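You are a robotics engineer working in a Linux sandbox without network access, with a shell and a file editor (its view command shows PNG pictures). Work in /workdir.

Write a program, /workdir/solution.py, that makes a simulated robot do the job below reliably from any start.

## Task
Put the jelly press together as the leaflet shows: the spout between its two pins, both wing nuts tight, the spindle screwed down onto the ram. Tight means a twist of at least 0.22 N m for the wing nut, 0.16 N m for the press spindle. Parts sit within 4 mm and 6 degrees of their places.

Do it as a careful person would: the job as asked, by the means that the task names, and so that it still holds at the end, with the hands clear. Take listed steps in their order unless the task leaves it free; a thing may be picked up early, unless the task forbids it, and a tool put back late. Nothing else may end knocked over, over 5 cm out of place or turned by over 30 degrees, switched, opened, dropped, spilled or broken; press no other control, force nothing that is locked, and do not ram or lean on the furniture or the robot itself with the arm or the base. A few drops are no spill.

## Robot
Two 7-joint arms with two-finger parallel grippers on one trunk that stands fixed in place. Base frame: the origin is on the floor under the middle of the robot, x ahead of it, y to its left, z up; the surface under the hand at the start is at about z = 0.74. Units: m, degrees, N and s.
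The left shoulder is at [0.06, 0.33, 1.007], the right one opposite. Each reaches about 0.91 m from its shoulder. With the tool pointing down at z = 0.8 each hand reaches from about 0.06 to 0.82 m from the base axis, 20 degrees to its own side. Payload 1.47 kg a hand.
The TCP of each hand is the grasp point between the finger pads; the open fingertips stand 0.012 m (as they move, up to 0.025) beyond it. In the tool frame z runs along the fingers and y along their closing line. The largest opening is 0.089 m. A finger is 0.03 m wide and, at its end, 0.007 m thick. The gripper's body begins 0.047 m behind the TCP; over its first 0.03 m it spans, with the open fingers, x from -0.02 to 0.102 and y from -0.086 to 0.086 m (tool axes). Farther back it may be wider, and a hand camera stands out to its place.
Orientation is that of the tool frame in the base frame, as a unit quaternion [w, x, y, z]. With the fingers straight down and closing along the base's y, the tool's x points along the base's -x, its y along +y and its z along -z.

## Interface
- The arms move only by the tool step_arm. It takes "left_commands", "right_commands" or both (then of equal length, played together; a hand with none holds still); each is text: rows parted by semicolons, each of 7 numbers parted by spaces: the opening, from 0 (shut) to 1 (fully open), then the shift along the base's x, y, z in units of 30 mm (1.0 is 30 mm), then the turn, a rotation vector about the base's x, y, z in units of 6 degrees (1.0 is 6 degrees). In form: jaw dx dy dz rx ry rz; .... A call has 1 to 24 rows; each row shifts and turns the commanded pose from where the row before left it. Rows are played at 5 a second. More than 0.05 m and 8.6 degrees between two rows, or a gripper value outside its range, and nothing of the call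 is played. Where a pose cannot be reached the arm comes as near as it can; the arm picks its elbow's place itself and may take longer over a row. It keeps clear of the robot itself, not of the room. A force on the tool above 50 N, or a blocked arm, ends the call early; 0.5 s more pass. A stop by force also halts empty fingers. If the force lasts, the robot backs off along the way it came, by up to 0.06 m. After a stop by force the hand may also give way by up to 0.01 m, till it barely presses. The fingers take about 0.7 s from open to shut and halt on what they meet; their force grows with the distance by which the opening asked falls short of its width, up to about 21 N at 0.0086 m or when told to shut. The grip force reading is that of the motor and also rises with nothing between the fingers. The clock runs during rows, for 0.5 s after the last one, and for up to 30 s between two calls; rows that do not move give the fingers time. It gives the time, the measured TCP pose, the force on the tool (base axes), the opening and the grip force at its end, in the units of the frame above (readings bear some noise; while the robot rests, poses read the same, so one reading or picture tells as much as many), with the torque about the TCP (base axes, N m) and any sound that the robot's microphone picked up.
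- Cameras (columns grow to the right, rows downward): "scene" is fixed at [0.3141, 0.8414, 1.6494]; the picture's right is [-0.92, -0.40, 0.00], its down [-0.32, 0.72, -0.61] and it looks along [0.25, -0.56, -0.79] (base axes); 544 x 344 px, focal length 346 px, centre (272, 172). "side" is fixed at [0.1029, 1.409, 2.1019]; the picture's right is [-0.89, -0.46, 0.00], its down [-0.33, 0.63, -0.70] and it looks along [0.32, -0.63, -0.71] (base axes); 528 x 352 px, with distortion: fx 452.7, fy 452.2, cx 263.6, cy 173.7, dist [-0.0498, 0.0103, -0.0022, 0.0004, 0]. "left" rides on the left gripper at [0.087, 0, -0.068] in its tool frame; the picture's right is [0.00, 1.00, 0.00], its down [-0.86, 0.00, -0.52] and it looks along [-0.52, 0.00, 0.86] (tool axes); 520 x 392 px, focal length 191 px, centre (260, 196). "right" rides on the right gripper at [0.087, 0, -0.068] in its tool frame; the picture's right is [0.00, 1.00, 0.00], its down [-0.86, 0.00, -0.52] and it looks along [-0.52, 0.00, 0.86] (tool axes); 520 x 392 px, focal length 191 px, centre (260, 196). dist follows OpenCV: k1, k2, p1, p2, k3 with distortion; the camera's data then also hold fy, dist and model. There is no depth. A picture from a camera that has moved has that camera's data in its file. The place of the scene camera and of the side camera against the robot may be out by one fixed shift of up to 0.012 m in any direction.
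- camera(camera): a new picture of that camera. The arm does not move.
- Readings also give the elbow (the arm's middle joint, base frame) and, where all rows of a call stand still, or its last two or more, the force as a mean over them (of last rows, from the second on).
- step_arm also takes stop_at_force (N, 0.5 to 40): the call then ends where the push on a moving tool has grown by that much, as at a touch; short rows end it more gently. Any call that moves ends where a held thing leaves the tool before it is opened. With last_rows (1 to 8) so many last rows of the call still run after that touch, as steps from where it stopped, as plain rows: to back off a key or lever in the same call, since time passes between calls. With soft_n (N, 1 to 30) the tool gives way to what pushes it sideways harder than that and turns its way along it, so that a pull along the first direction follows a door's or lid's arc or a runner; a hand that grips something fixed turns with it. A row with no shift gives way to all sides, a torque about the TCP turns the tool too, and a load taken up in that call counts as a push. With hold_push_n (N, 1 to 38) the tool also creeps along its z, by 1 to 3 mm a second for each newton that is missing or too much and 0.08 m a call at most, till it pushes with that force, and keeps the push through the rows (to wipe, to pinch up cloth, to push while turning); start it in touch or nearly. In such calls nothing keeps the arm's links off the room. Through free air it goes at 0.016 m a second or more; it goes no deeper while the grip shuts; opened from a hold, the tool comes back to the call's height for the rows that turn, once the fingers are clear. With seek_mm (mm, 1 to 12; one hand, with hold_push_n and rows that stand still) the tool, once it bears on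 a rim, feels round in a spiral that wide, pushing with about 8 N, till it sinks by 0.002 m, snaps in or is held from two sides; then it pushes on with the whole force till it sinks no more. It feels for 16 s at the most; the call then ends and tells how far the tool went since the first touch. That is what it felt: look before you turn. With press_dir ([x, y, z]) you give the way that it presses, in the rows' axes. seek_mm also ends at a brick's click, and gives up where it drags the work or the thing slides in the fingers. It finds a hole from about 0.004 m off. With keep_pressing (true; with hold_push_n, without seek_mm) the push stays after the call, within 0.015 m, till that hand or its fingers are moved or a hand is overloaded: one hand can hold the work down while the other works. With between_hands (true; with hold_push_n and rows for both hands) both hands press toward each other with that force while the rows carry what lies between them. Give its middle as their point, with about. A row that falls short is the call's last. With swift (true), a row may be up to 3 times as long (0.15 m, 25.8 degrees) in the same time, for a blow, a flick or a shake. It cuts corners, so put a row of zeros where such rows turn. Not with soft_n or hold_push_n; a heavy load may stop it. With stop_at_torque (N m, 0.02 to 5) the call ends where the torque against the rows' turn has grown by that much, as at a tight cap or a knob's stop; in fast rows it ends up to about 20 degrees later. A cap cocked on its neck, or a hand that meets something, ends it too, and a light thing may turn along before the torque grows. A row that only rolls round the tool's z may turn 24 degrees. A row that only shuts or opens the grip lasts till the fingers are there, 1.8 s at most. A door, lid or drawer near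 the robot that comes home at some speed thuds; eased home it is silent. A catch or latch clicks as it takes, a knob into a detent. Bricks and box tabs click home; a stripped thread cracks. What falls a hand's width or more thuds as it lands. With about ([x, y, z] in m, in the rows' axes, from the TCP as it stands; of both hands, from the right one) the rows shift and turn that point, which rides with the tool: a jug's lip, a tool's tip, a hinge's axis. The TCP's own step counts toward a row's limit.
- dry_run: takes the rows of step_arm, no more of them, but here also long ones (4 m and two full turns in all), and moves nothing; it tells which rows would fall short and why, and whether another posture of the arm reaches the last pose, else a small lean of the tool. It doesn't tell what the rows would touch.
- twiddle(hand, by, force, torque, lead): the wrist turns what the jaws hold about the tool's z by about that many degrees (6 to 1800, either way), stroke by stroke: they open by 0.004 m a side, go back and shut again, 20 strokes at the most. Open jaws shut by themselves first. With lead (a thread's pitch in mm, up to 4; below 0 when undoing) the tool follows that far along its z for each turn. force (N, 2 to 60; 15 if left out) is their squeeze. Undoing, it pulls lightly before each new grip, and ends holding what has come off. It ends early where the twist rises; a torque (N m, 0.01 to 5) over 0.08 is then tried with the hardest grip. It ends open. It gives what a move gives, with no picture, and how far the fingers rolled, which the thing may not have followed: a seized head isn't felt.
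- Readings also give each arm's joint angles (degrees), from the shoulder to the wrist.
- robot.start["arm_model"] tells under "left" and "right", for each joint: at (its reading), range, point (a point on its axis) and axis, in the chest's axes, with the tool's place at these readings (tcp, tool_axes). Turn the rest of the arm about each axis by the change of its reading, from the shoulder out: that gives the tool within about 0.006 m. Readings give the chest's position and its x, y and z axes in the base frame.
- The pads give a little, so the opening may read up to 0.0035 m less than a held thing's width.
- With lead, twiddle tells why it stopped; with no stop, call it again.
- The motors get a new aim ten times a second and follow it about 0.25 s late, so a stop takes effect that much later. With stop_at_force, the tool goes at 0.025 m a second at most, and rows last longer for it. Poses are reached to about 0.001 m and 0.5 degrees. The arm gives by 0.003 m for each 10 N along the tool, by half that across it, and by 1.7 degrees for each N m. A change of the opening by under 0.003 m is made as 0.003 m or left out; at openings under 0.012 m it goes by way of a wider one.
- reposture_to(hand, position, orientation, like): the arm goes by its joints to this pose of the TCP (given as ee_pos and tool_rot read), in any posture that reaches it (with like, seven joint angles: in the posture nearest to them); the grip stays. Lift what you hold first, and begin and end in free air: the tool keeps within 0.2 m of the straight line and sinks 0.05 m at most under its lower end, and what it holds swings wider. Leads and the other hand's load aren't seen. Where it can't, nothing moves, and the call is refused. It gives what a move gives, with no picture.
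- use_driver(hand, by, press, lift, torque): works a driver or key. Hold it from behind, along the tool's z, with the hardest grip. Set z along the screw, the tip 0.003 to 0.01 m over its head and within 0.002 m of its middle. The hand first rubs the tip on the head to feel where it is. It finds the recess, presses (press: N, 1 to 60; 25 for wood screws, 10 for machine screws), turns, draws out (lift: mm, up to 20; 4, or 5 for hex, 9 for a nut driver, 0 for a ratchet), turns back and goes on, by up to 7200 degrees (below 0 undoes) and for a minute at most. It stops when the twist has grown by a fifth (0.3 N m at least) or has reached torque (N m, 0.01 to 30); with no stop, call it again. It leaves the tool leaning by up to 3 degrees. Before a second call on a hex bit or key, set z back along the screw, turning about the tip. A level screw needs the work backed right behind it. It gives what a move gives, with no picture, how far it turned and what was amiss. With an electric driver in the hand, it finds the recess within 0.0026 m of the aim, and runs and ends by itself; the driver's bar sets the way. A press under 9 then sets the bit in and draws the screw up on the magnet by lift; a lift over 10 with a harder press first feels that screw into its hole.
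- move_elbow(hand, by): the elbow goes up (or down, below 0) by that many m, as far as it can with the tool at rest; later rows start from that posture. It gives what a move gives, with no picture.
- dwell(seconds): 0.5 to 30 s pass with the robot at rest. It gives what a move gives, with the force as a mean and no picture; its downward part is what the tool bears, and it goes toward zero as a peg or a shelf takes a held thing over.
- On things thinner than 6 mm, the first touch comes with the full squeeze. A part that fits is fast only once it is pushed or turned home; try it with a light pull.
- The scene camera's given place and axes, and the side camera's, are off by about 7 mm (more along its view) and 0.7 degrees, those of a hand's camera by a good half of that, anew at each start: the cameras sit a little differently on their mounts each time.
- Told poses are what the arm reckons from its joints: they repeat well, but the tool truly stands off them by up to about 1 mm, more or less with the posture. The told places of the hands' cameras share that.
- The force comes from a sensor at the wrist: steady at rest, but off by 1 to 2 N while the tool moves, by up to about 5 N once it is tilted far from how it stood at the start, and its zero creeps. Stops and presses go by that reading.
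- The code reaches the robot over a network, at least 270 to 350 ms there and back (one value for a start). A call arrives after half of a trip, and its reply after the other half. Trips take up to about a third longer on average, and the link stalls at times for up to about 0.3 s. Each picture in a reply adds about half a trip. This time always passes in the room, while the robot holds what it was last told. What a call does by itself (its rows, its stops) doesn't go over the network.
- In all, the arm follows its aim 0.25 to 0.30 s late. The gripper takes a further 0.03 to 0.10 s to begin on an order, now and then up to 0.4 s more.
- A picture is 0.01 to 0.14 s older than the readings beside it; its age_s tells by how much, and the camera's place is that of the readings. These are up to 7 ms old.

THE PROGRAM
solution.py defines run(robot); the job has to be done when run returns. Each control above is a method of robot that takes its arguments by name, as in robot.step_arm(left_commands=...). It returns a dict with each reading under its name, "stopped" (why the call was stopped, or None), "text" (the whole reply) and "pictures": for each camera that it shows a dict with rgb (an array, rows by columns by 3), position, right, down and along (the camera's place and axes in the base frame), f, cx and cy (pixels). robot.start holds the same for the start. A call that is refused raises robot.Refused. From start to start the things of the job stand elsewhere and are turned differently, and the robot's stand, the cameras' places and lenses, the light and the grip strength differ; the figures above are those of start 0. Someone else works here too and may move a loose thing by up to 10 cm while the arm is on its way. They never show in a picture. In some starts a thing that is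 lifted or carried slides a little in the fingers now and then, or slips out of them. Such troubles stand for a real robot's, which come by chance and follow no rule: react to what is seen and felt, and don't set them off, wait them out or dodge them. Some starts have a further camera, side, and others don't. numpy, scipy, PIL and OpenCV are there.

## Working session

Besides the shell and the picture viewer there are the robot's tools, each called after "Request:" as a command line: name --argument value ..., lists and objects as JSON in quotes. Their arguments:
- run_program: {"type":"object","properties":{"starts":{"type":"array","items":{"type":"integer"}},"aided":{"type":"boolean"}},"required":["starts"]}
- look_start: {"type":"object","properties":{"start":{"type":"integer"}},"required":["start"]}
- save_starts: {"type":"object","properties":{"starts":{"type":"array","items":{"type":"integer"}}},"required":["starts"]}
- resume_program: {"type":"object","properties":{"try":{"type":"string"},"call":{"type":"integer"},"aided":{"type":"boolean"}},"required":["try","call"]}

Start 0 reads:
clock: 0.0
left_ee_pos: [0.3717, 0.123, 1.0794]
left_tool_rot: [0.0, 0.001, 1.0, 0.0]
left_contact_force: [0.0, 0.0, 0.0]
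left_ft_torque: [0.0, 0.0, 0.0]
left_grip_width: 0.0888
left_grasp_force: 0.0
left_joint angles: [60.9, -22.2, -22.0, 118.6, -8.3, 82.2, -138.6]
left_elbow: [0.045, 0.397, 1.2971]
right_ee_pos: [0.4217, -0.1905, 1.0864]
right_tool_rot: [0.0, 0.001, 1.0, 0.002]
right_contact_force: [0.0, 0.0, 0.0]
right_ft_torque: [0.0, 0.0, 0.0]
right_grip_width: 0.0888
right_grasp_force: 0.0
right_joint angles: [81.8, -28.7, -46.6, 114.4, -20.4, 86.4, -139.6]
right_elbow: [0.0821, -0.4441, 1.281]
chest position: [-0.0001, -0.0, 1.0071]
chest axes: [[1.0, -0.0002, 0.0], [0.0002, 1.0, 0.0], [0.0, 0.0, 1.0]]
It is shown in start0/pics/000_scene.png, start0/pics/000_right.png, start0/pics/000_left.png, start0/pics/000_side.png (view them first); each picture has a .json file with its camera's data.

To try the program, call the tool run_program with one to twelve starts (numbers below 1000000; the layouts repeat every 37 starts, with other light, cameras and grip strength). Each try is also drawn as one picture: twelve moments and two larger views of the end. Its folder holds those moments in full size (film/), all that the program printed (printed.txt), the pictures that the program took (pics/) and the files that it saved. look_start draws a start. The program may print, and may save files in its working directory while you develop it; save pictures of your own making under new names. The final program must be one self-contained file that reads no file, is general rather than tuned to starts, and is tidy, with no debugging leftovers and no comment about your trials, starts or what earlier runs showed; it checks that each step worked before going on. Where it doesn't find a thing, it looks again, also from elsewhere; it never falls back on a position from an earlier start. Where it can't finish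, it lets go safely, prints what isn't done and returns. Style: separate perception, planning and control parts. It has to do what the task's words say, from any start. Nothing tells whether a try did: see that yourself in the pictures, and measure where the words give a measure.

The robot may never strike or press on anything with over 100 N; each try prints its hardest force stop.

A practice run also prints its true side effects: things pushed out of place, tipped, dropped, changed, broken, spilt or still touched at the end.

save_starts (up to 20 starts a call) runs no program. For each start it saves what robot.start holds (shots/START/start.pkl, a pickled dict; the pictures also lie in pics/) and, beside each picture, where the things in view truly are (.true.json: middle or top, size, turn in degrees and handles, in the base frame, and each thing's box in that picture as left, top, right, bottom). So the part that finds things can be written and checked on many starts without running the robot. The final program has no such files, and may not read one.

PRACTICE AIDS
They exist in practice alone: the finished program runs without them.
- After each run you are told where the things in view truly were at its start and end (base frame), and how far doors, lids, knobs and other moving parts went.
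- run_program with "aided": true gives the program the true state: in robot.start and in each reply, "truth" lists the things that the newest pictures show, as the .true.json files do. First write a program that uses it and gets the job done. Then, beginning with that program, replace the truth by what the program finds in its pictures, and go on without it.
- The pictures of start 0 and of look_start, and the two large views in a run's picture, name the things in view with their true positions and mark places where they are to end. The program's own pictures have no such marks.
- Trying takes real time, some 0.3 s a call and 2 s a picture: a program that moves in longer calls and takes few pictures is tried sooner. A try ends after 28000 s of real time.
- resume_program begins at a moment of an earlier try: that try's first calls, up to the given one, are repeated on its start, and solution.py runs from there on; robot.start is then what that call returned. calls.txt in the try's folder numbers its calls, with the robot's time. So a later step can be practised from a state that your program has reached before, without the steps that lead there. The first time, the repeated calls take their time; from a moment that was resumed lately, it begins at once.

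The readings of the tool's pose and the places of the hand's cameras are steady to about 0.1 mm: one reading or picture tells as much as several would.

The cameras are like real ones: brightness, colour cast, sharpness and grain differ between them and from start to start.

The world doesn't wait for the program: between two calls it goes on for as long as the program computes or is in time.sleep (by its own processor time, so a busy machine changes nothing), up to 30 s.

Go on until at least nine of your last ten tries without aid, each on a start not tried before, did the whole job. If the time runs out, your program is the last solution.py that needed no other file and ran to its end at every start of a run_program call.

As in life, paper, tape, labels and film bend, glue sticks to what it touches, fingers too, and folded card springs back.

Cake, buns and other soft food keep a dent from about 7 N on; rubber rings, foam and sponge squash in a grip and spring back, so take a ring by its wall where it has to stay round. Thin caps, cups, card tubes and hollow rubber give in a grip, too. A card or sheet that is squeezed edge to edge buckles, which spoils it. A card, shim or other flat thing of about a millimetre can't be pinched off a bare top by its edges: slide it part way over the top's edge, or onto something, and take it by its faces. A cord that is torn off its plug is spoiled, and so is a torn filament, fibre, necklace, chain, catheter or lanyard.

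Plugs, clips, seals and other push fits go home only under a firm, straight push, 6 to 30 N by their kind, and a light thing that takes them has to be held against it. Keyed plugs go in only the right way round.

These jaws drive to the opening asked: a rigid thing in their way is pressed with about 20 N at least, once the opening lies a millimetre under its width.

```bash
cd /workdir && ls -laR . | head -60 && cat start0/pics/*.json && nproc && free -g && python3 -c "import numpy, scipy, cv2, PIL; print(numpy.__version__, scipy.__version__, cv2.__version__, PIL.__version__)"
```

```text
.:
total 16
drwxr-xr-x  4 agent agent 4096 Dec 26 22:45 .
drwxr-xr-x 22 root  root  4096 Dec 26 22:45 ..
drwxr-xr-x  2 agent agent 4096 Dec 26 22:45 pics
drwxr-xr-x  3 agent agent 4096 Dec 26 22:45 start0

./pics:
total 8
drwxr-xr-x 2 agent agent 4096 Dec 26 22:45 .
drwxr-xr-x 4 agent agent 4096 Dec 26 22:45 ..

./start0:
total 12
drwxr-xr-x 3 agent agent 4096 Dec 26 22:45 .
drwxr-xr-x 4 agent agent 4096 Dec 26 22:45 ..
drwxr-xr-x 2 agent agent 4096 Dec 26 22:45 pics

./start0/pics:
total 1344
drwxr-xr-x 2 agent agent   4096 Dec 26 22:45 .
drwxr-xr-x 3 agent agent   4096 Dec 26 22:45 ..
-rw-r--r-- 1 agent agent    194 Jan  1  1970 000_left.json
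-rw-r--r-- 1 agent agent 348725 Jan  1  1970 000_left.png
-rw-r--r-- 1 agent agent    194 Jan  1  1970 000_right.json
-rw-r--r-- 1 agent agent 322332 Jan  1  1970 000_right.png
-rw-r--r-- 1 agent agent    197 Jan  1  1970 000_scene.json
-rw-r--r-- 1 agent agent 342468 Jan  1  1970 000_scene.png
-rw-r--r-- 1 agent agent    277 Jan  1  1970 000_side.json
-rw-r--r-- 1 agent agent 331254 Jan  1  1970 000_side.png
{"position": [0.285, 0.1228, 1.1468], "right": [0.0024, 1.0, 0.0002], "down": [0.8563, -0.0021, 0.5166], "along": [0.5166, -0.001, -0.8563], "f": 190.9, "cx": 260.0, "cy": 196.0, "age_s": 0.043}{"position": [0.3352, -0.1901, 1.1538], "right": [0.0021, 1.0, 0.0025], "down": [0.8562, -0.003, 0.5167], "along": [0.5168, 0.001, -0.8562], "f": 190.9, "cx": 260.0, "cy": 196.0, "age_s": 0.041}{"position": [0.3141, 0.8414, 1.6494], "right": [-0.915, -0.4035, 0.0], "down": [-0.3184, 0.7221, -0.6142], "along": [0.2478, -0.562, -0.7891], "f": 346.1, "cx": 272.0, "cy": 172.0, "age_s": 0.031}{"position": [0.1029, 1.409, 2.1019], "right": [-0.8887, -0.4584, 0.0], "down": [-0.3257, 0.6315, -0.7036], "along": [0.3225, -0.6253, -0.7106], "f": 452.7, "cx": 263.6, "cy": 173.7, "fy": 452.2, "dist": [-0.0498, 0.0103, -0.0022, 0.0004, 0], "model": "radial", "age_s": 0.045}2
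               total        used        free      shared  buff/cache   available
Mem:               3           0           3           0           0           3
Swap:              0           0           0
2.3.5 1.16.1 4.12.0 12.3.0
```

View /workdir/start0/pics/000_scene.png

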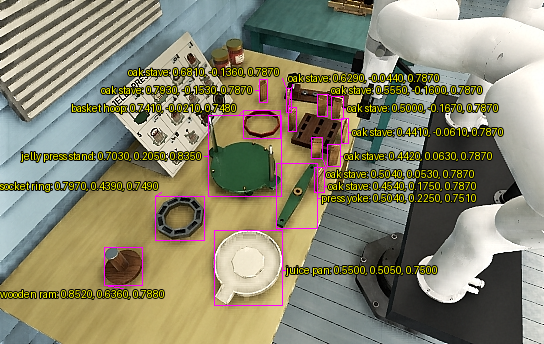

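View /workdir/start0/pics/000_right.png

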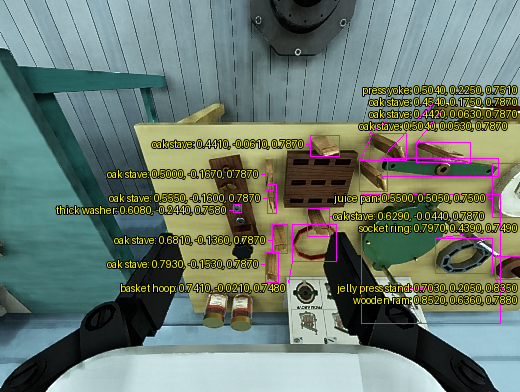

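View /workdir/start0/pics/000_left.png

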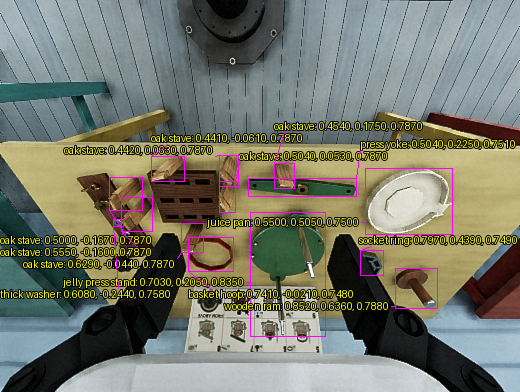

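View /workdir/start0/pics/000_side.png

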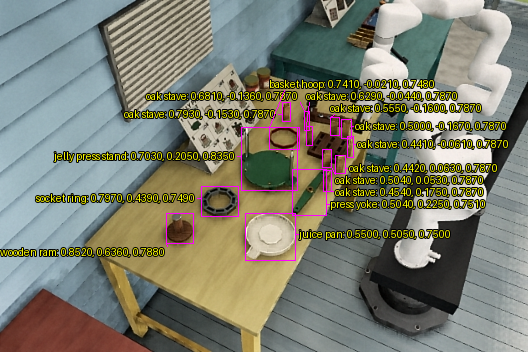

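Request:
save_starts --starts '[0,1,2,3,4,5,6,7,8,9,10,11,12,13,14,15,16,17,18,19]'

```text
shots/0: start.pkl, pics/000_scene.true.json, pics/000_right.true.json, pics/000_left.true.json, pics/000_side.true.json
shots/1: start.pkl, pics/000_scene.true.json, pics/000_right.true.json, pics/000_left.true.json, pics/000_side.true.json
shots/2: start.pkl, pics/000_scene.true.json, pics/000_right.true.json, pics/000_left.true.json, pics/000_side.true.json
shots/3: start.pkl, pics/000_scene.true.json, pics/000_right.true.json, pics/000_left.true.json, pics/000_side.true.json
shots/4: start.pkl, pics/000_scene.true.json, pics/000_right.true.json, pics/000_left.true.json, pics/000_side.true.json
shots/5: start.pkl, pics/000_scene.true.json, pics/000_right.true.json, pics/000_left.true.json, pics/000_side.true.json
shots/6: start.pkl, pics/000_scene.true.json, pics/000_right.true.json, pics/000_left.true.json, pics/000_side.true.json
shots/7: start.pkl, pics/000_scene.true.json, pics/000_right.true.json, pics/000_left.true.json, pics/000_side.true.json
shots/8: start.pkl, pics/000_scene.true.json, pics/000_right.true.json, pics/000_left.true.json, pics/000_side.true.json
shots/9: start.pkl, pics/000_scene.true.json, pics/000_right.true.json, pics/000_left.true.json, pics/000_side.true.json
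shots/10: start.pkl, pics/000_scene.true.json, pics/000_right.true.json, pics/000_left.true.json, pics/000_side.true.json
shots/11: start.pkl, pics/000_scene.true.json, pics/000_right.true.json, pics/000_left.true.json, pics/000_side.true.json
shots/12: start.pkl, pics/000_scene.true.json, pics/000_right.true.json, pics/000_left.true.json, pics/000_side.true.json
shots/13: start.pkl, pics/000_scene.true.json, pics/000_right.true.json, pics/000_left.true.json, pics/000_side.true.json
shots/14: start.pkl, pics/000_scene.true.json, pics/000_right.true.json, pics/000_left.true.json, pics/000_side.true.json
shots/15: start.pkl, pics/000_scene.true.json, pics/000_right.true.json, pics/000_left.true.json, pics/000_side.true.json
shots/16: start.pkl, pics/000_scene.true.json, pics/000_right.true.json, pics/000_left.true.json, pics/000_side.true.json
shots/17: start.pkl, pics/000_scene.true.json, pics/000_right.true.json, pics/000_left.true.json, pics/000_side.true.json
shots/18: start.pkl, pics/000_scene.true.json, pics/000_right.true.json, pics/000_left.true.json, pics/000_side.true.json
shots/19: start.pkl, pics/000_scene.true.json, pics/000_right.true.json, pics/000_left.true.json, pics/000_side.true.json
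```

```bash
cd /workdir && ls -la shots/0 shots/0/pics && cat shots/0/pics/000_scene.true.json && python3 -c "
import pickle
d=pickle.load(open('shots/0/start.pkl','rb'))
for k,v in d.items():
    if k=='pictures':
        for c,p in v.items():
            print(c,{a:(b if a!='rgb' else b.shape) for a,b in p.items()})
    else: print(k,':',v)
"
```

```text
shots/0:
total 2308
drwxr-xr-x  3 agent agent    4096 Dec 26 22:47 .
drwxr-xr-x 22 agent agent    4096 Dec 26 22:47 ..
drwxr-xr-x  2 agent agent    4096 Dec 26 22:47 pics
-rw-r--r--  1 agent agent 2347190 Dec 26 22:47 start.pkl

shots/0/pics:
total 1304
drwxr-xr-x 2 agent agent   4096 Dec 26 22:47 .
drwxr-xr-x 3 agent agent   4096 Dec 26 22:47 ..
-rw-r--r-- 1 agent agent    194 Jan  1  1970 000_left.json
-rw-r--r-- 1 agent agent 341967 Jan  1  1970 000_left.png
-rw-r--r-- 1 agent agent   2704 Jan  1  1970 000_left.true.json
-rw-r--r-- 1 agent agent    194 Jan  1  1970 000_right.json
-rw-r--r-- 1 agent agent 305284 Jan  1  1970 000_right.png
-rw-r--r-- 1 agent agent   2762 Jan  1  1970 000_right.true.json
-rw-r--r-- 1 agent agent    197 Jan  1  1970 000_scene.json
-rw-r--r-- 1 agent agent 325899 Jan  1  1970 000_scene.png
-rw-r--r-- 1 agent agent   2729 Jan  1  1970 000_scene.true.json
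-rw-r--r-- 1 agent agent    277 Jan  1  1970 000_side.json
-rw-r--r-- 1 agent agent 312728 Jan  1  1970 000_side.png
-rw-r--r-- 1 agent agent   2733 Jan  1  1970 000_side.true.json
{"time_s": 0.0, "things": [{"name": "jelly press stand", "centre": [0.703, 0.205, 0.835], "size": [0.272, 0.212, 0.19], "yaw": -10.0, "tilt": 0, "foot_top_z": [0.74, 0.93], "box": [208, 115, 281, 196]}, {"name": "juice pan", "centre": [0.55, 0.505, 0.75], "size": [0.183, 0.214, 0.02], "yaw": 171.0, "tilt": 0, "foot_top_z": [0.74, 0.76], "box": [214, 230, 282, 305]}, {"name": "socket ring", "centre": [0.797, 0.439, 0.749], "size": [0.143, 0.14, 0.018], "yaw": 174.0, "tilt": 0, "foot_top_z": [0.74, 0.758], "box": [155, 196, 204, 240]}, {"name": "oak stave", "centre": [0.504, 0.053, 0.787], "size": [0.031, 0.012, 0.095], "yaw": 27.0, "tilt": 0, "foot_top_z": [0.74, 0.835], "box": [311, 137, 322, 158]}, {"name": "oak stave", "centre": [0.442, 0.063, 0.787], "size": [0.031, 0.012, 0.095], "yaw": 38.0, "tilt": 0, "foot_top_z": [0.74, 0.835], "box": [327, 144, 340, 166]}, {"name": "oak stave", "centre": [0.793, -0.153, 0.787], "size": [0.031, 0.012, 0.095], "yaw": -117.0, "tilt": 0, "foot_top_z": [0.74, 0.835], "box": [259, 79, 267, 102]}, {"name": "oak stave", "centre": [0.441, -0.061, 0.787], "size": [0.031, 0.012, 0.095], "yaw": -76.0, "tilt": 0, "foot_top_z": [0.74, 0.835], "box": [341, 118, 348, 143]}, {"name": "oak stave", "centre": [0.454, 0.175, 0.787], "size": [0.031, 0.012, 0.095], "yaw": -98.0, "tilt": 0, "foot_top_z": [0.74, 0.835], "box": [314, 167, 324, 192]}, {"name": "oak stave", "centre": [0.5, -0.167, 0.787], "size": [0.031, 0.012, 0.095], "yaw": 179.0, "tilt": 0, "foot_top_z": [0.74, 0.835], "box": [331, 96, 343, 119]}, {"name": "oak stave", "centre": [0.555, -0.16, 0.787], "size":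 [0.031, 0.012, 0.095], "yaw": -168.0, "tilt": 0, "foot_top_z": [0.74, 0.835], "box": [317, 94, 327, 116]}, {"name": "oak stave", "centre": [0.629, -0.044, 0.787], "size": [0.031, 0.012, 0.095], "yaw": 80.0, "tilt": 0, "foot_top_z": [0.74, 0.835], "box": [288, 107, 296, 131]}, {"name": "oak stave", "centre": [0.681, -0.136, 0.787], "size": [0.031, 0.012, 0.095], "yaw": 104.0, "tilt": 0, "foot_top_z": [0.74, 0.835], "box": [286, 88, 291, 112]}, {"name": "basket hoop", "centre": [0.741, -0.021, 0.748], "size": [0.135, 0.133, 0.016], "yaw": -97.0, "tilt": 0, "foot_top_z": [0.74, 0.756], "box": [243, 110, 280, 138]}, {"name": "wooden ram", "centre": [0.852, 0.636, 0.788], "size": [0.096, 0.096, 0.096], "yaw": -161.0, "tilt": 0, "foot_top_z": [0.74, 0.836], "box": [104, 247, 142, 285]}, {"name": "press yoke", "centre": [0.504, 0.225, 0.751], "size": [0.256, 0.036, 0.022], "yaw": -94.0, "tilt": 0, "foot_top_z": [0.74, 0.762], "box": [276, 163, 317, 228]}, {"name": "thick washer", "centre": [0.608, -0.244, 0.758], "size": [0.022, 0.022, 0.004], "yaw": -80.0, "tilt": 0, "foot_top_z": [0.756, 0.76]}]}stopped : None
text : clock: 0.0
left_ee_pos: [0.3717, 0.123, 1.0794]
left_tool_rot: [0.0, 0.001, 1.0, 0.0]
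left_contact_force: [0.0, 0.0, 0.0]
left_ft_torque: [0.0, 0.0, 0.0]
left_grip_width: 0.0888
left_grasp_force: 0.0
left_joint angles: [60.9, -22.2, -22.0, 118.6, -8.3, 82.2, -138.6]
left_elbow: [0.045, 0.397, 1.2971]
right_ee_pos: [0.4217, -0.1905, 1.0864]
right_tool_rot: [0.0, 0.001, 1.0, 0.002]
right_contact_force: [0.0, 0.0, 0.0]
right_ft_torque: [0.0, 0.0, 0.0]
right_grip_width: 0.0888
right_grasp_force: 0.0
right_joint angles: [81.8, -28.7, -46.6, 114.4, -20.4, 86.4, -139.6]
right_elbow: [0.0821, -0.4441, 1.281]
chest position: [-0.0001, -0.0, 1.0071]
chest axes: [[1.0, -0.0002, 0.0], [0.0002, 1.0, 0.0], [0.0, 0.0, 1.0]]
clock : 0.0
left_ee_pos : [0.3717, 0.123, 1.0794]
left_tool_rot : [0.0, 0.001, 1.0, 0.0]
left_contact_force : [0.0, 0.0, 0.0]
left_ft_torque : [0.0, 0.0, 0.0]
left_grip_width : 0.0888
left_grasp_force : 0.0
left_joint angles : [60.9, -22.2, -22.0, 118.6, -8.3, 82.2, -138.6]
left_elbow : [0.045, 0.397, 1.2971]
right_ee_pos : [0.4217, -0.1905, 1.0864]
right_tool_rot : [0.0, 0.001, 1.0, 0.002]
right_contact_force : [0.0, 0.0, 0.0]
right_ft_torque : [0.0, 0.0, 0.0]
right_grip_width : 0.0888
right_grasp_force : 0.0
right_joint angles : [81.8, -28.7, -46.6, 114.4, -20.4, 86.4, -139.6]
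right_elbow : [0.0821, -0.4441, 1.281]
chest position : [-0.0001, -0.0, 1.0071]
chest axes : [[1.0, -0.0002, 0.0], [0.0002, 1.0, 0.0], [0.0, 0.0, 1.0]]
scene {'position': array([0.3141, 0.8414, 1.6494]), 'right': array([-0.915 , -0.4035,  0.    ]), 'down': array([-0.3184,  0.7221, -0.6142]), 'along': array([ 0.2478, -0.562 , -0.7891]), 'f': 346.1, 'cx': 272.0, 'cy': 172.0, 'age_s': 0.031, 'rgb': (344, 544, 3)}
right {'position': array([ 0.3352, -0.1901,  1.1538]), 'right': array([0.0021, 1.    , 0.0025]), 'down': array([ 0.8562, -0.003 ,  0.5167]), 'along': array([ 0.5168,  0.001 , -0.8562]), 'f': 190.9, 'cx': 260.0, 'cy': 196.0, 'age_s': 0.041, 'rgb': (392, 520, 3)}
left {'position': array([0.285 , 0.1228, 1.1468]), 'right': array([2.4e-03, 1.0e+00, 2.0e-04]), 'down': array([ 0.8563, -0.0021,  0.5166]), 'along': array([ 0.5166, -0.001 , -0.8563]), 'f': 190.9, 'cx': 260.0, 'cy': 196.0, 'age_s': 0.043, 'rgb': (392, 520, 3)}
side {'position': array([0.1029, 1.409 , 2.1019]), 'right': array([-0.8887, -0.4584,  0.    ]), 'down': array([-0.3257,  0.6315, -0.7036]), 'along': array([ 0.3225, -0.6253, -0.7106]), 'f': 452.7, 'cx': 263.6, 'cy': 173.7, 'fy': 452.2, 'dist': array([-0.0498,  0.0103, -0.0022,  0.0004,  0.    ]), 'model': 'radial', 'age_s': 0.045, 'rgb': (352, 528, 3)}
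arm_model : {'left': {'at': [60.94, -22.18, -22.03, 118.59, -8.27, 82.2, -138.59], 'range': [[-175.0, 175.0], [-116.0, 118.0], [-175.0, 175.0], [-3.0, 181.0], [-175.0, 175.0], [-95.0, 178.0], [-175.0, 175.0]], 'point': [[0.06, 0.33, 0.0], [0.06, 0.33, 0.0], [0.0063, 0.4267, 0.2713], [0.0454, 0.3969, 0.2897], [0.3146, 0.1733, 0.3192], [0.3146, 0.1733, 0.3192], [0.3715, 0.123, 0.2222]], 'axis': [[0.0, 0.0, -1.0], [0.8741, 0.4858, 0.0], [0.1834, -0.33, -0.926], [0.6415, 0.7539, -0.1416], [-0.7418, 0.6567, 0.1358], [0.663, 0.7487, 0.0008], [-0.0005, -0.0007, 1.0]], 'slides': [False, False, False, False, False, False, False], 'tcp': [0.3716, 0.1231, 0.0724], 'tool_axes': [[-1.0, 0.0019, -0.0005], [0.0019, 1.0, 0.0007], [0.0005, 0.0007, -1.0]]}, 'right': {'at': [81.84, -28.73, -46.58, 114.36, -20.36, 86.38, -139.59], 'range': [[-175.0, 175.0], [-116.0, 118.0], [-175.0, 175.0], [-3.0, 181.0], [-175.0, 175.0], [-95.0, 178.0], [-175.0, 175.0]], 'point': [[0.06, -0.33, 0.0], [0.06, -0.33, 0.0], [0.04, -0.4694, 0.2569], [0.0822, -0.4435, 0.2743], [0.3638, -0.2402, 0.326], [0.3638, -0.2402, 0.326], [0.4218, -0.1907, 0.2292]], 'axis': [[0.0, 0.0, 1.0], [-0.9899, 0.142, 0.0], [-0.0683, -0.4759, 0.8769], [-0.5899, 0.7281, 0.3492], [0.7611, 0.6458, -0.0606], [-0.6469, 0.7626, 0.002], [0.0006, 0.0032, -1.0]], 'slides': [False, False, False, False, False, False, False], 'tcp': [0.4219, -0.1902, 0.0794], 'tool_axes': [[-1.0, 0.0018, -0.0006], [0.0018, 1.0, 0.0032], [0.0006, 0.0032, -1.0]]}}
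```

```bash
cd /workdir && mkdir -p v && cat > mont.py <<'EOF'
import sys, cv2, numpy as np
def mont(files, out, cols=2, scale=1.0, crop=None):
    ims=[]
    for f in files:
        im=cv2.imread(f) if isinstance(f,str) else f
        if crop: im=im[crop[1]:crop[3],crop[0]:crop[2]]
        im=cv2.resize(im,None,fx=scale,fy=scale,interpolation=cv2.INTER_CUBIC)
        ims.append(im)
    h=max(i.shape[0] for i in ims); w=max(i.shape[1] for i in ims)
    rows=(len(ims)+cols-1)//cols
    M=np.zeros((rows*h,cols*w,3),np.uint8)
    for k,i in enumerate(ims):
        r,c=divmod(k,cols); M[r*h:r*h+i.shape[0],c*w:c*w+i.shape[1]]=i
    cv2.imwrite(out,M)
if __name__=='__main__':
    mont(sys.argv[4:],sys.argv[1],int(sys.argv[2]),float(sys.argv[3]))
EOF
python3 mont.py v/a.png 2 1.6 shots/0/pics/000_{scene,side,left,right}.png; python3 mont.py v/b.png 3 1.1 shots/{1,2,3,4,5,6,7,8,9}/pics/000_scene.png
```

```text
(no output)
```

View /workdir/v/a.png

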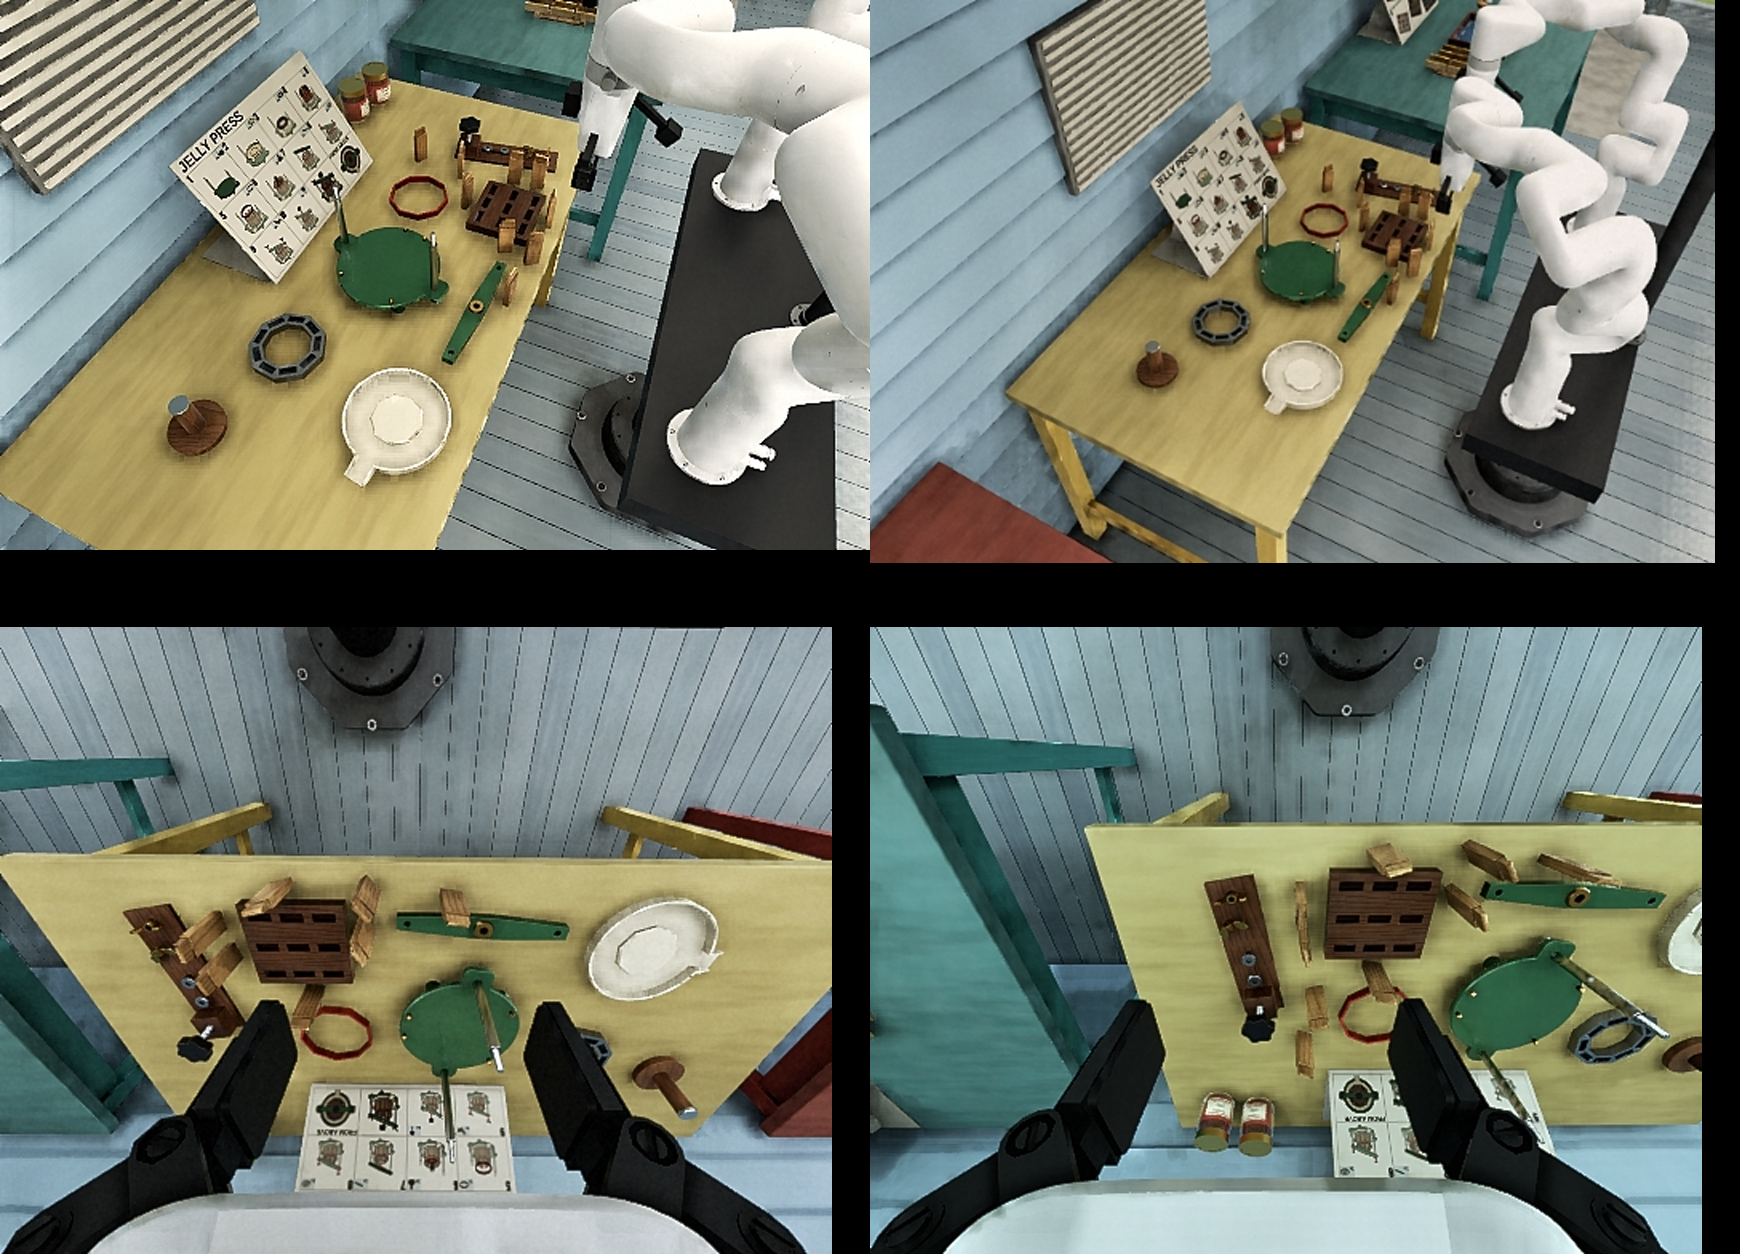

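View /workdir/v/b.png

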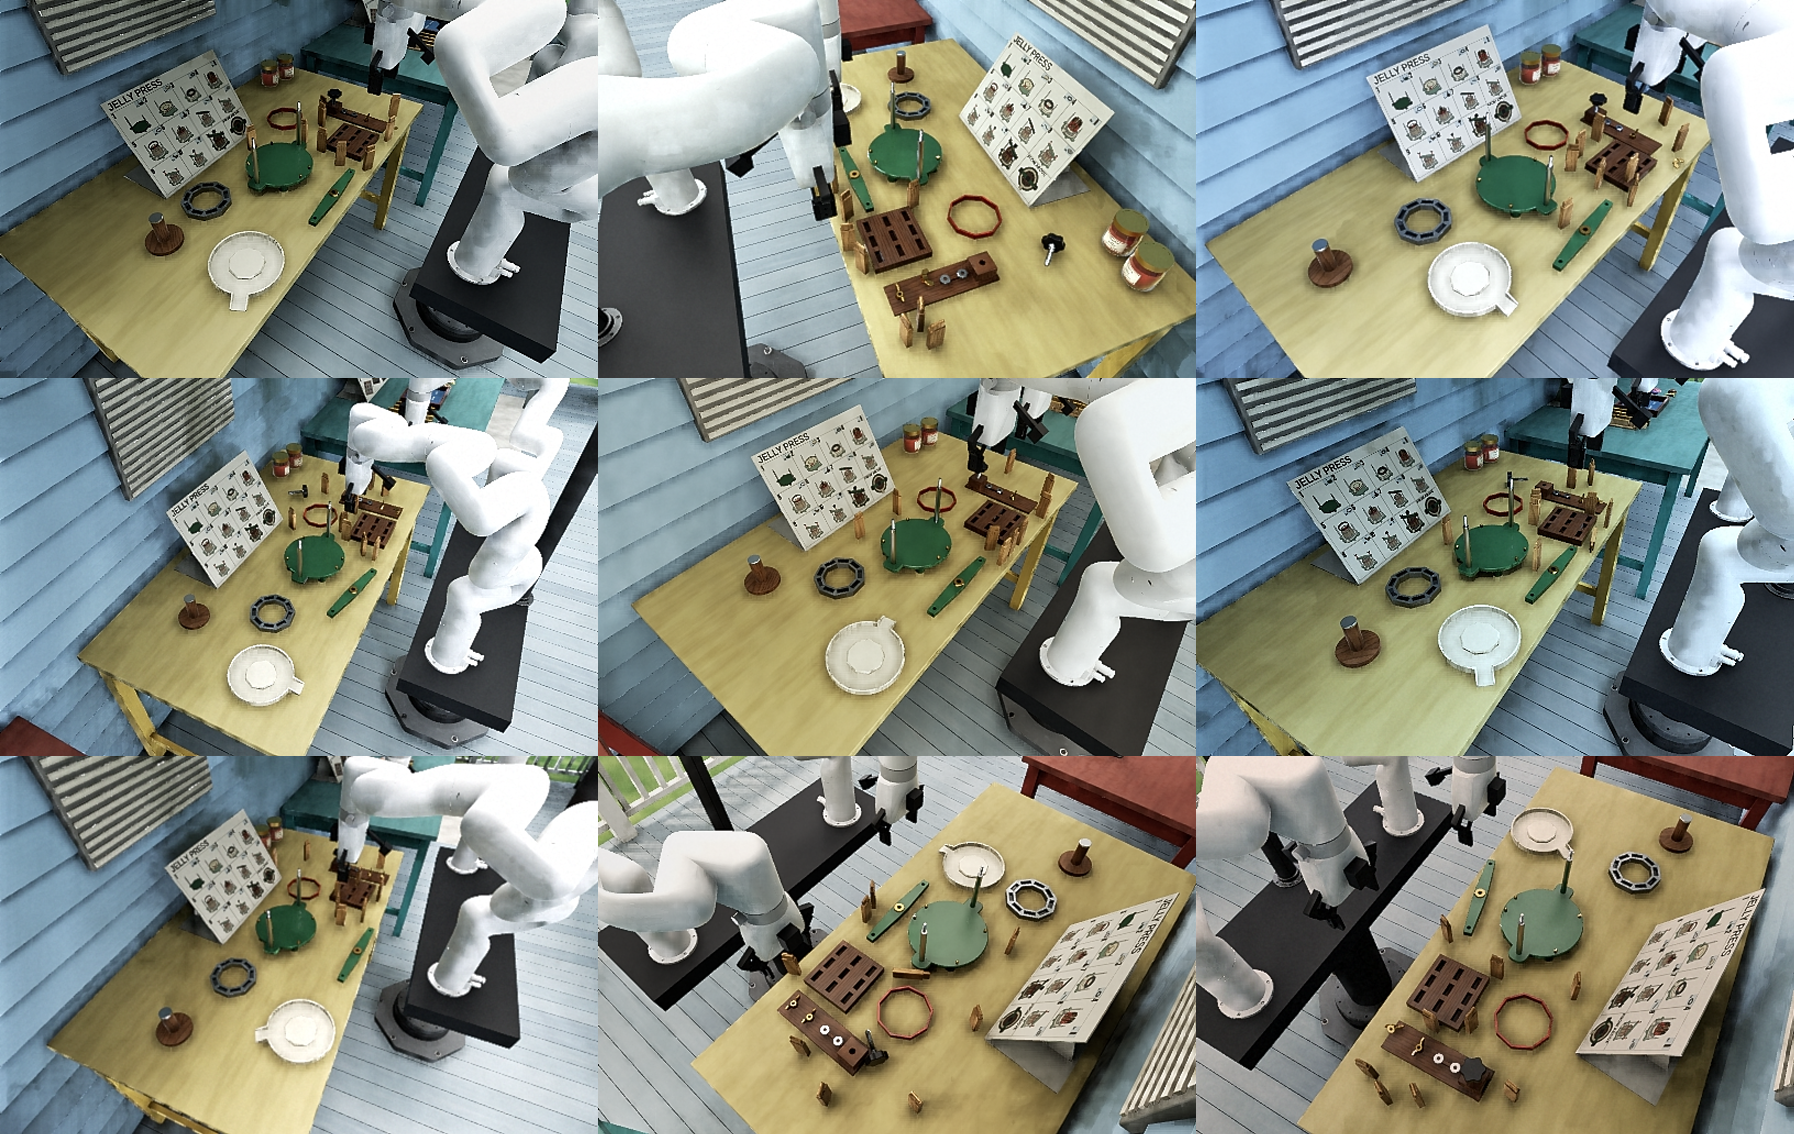

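Request:
save_starts --starts '[20,21,22,23,24,25,26,27,28,29,30,31,32,33,34,35,36]'

```text
shots/20: start.pkl, pics/000_scene.true.json, pics/000_right.true.json, pics/000_left.true.json, pics/000_side.true.json
shots/21: start.pkl, pics/000_scene.true.json, pics/000_right.true.json, pics/000_left.true.json, pics/000_side.true.json
shots/22: start.pkl, pics/000_scene.true.json, pics/000_right.true.json, pics/000_left.true.json, pics/000_side.true.json
shots/23: start.pkl, pics/000_scene.true.json, pics/000_right.true.json, pics/000_left.true.json, pics/000_side.true.json
shots/24: start.pkl, pics/000_scene.true.json, pics/000_right.true.json, pics/000_left.true.json, pics/000_side.true.json
shots/25: start.pkl, pics/000_scene.true.json, pics/000_right.true.json, pics/000_left.true.json, pics/000_side.true.json
shots/26: start.pkl, pics/000_scene.true.json, pics/000_right.true.json, pics/000_left.true.json, pics/000_side.true.json
shots/27: start.pkl, pics/000_scene.true.json, pics/000_right.true.json, pics/000_left.true.json, pics/000_side.true.json
shots/28: start.pkl, pics/000_scene.true.json, pics/000_right.true.json, pics/000_left.true.json, pics/000_side.true.json
shots/29: start.pkl, pics/000_scene.true.json, pics/000_right.true.json, pics/000_left.true.json, pics/000_side.true.json
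shots/30: start.pkl, pics/000_scene.true.json, pics/000_right.true.json, pics/000_left.true.json, pics/000_side.true.json
shots/31: start.pkl, pics/000_scene.true.json, pics/000_right.true.json, pics/000_left.true.json, pics/000_side.true.json
shots/32: start.pkl, pics/000_scene.true.json, pics/000_right.true.json, pics/000_left.true.json, pics/000_side.true.json
shots/33: start.pkl, pics/000_scene.true.json, pics/000_right.true.json, pics/000_left.true.json, pics/000_side.true.json
shots/34: start.pkl, pics/000_scene.true.json, pics/000_right.true.json, pics/000_left.true.json, pics/000_side.true.json
shots/35: start.pkl, pics/000_scene.true.json, pics/000_right.true.json, pics/000_left.true.json, pics/000_side.true.json
shots/36: start.pkl, pics/000_scene.true.json, pics/000_right.true.json, pics/000_left.true.json, pics/000_side.true.json
```

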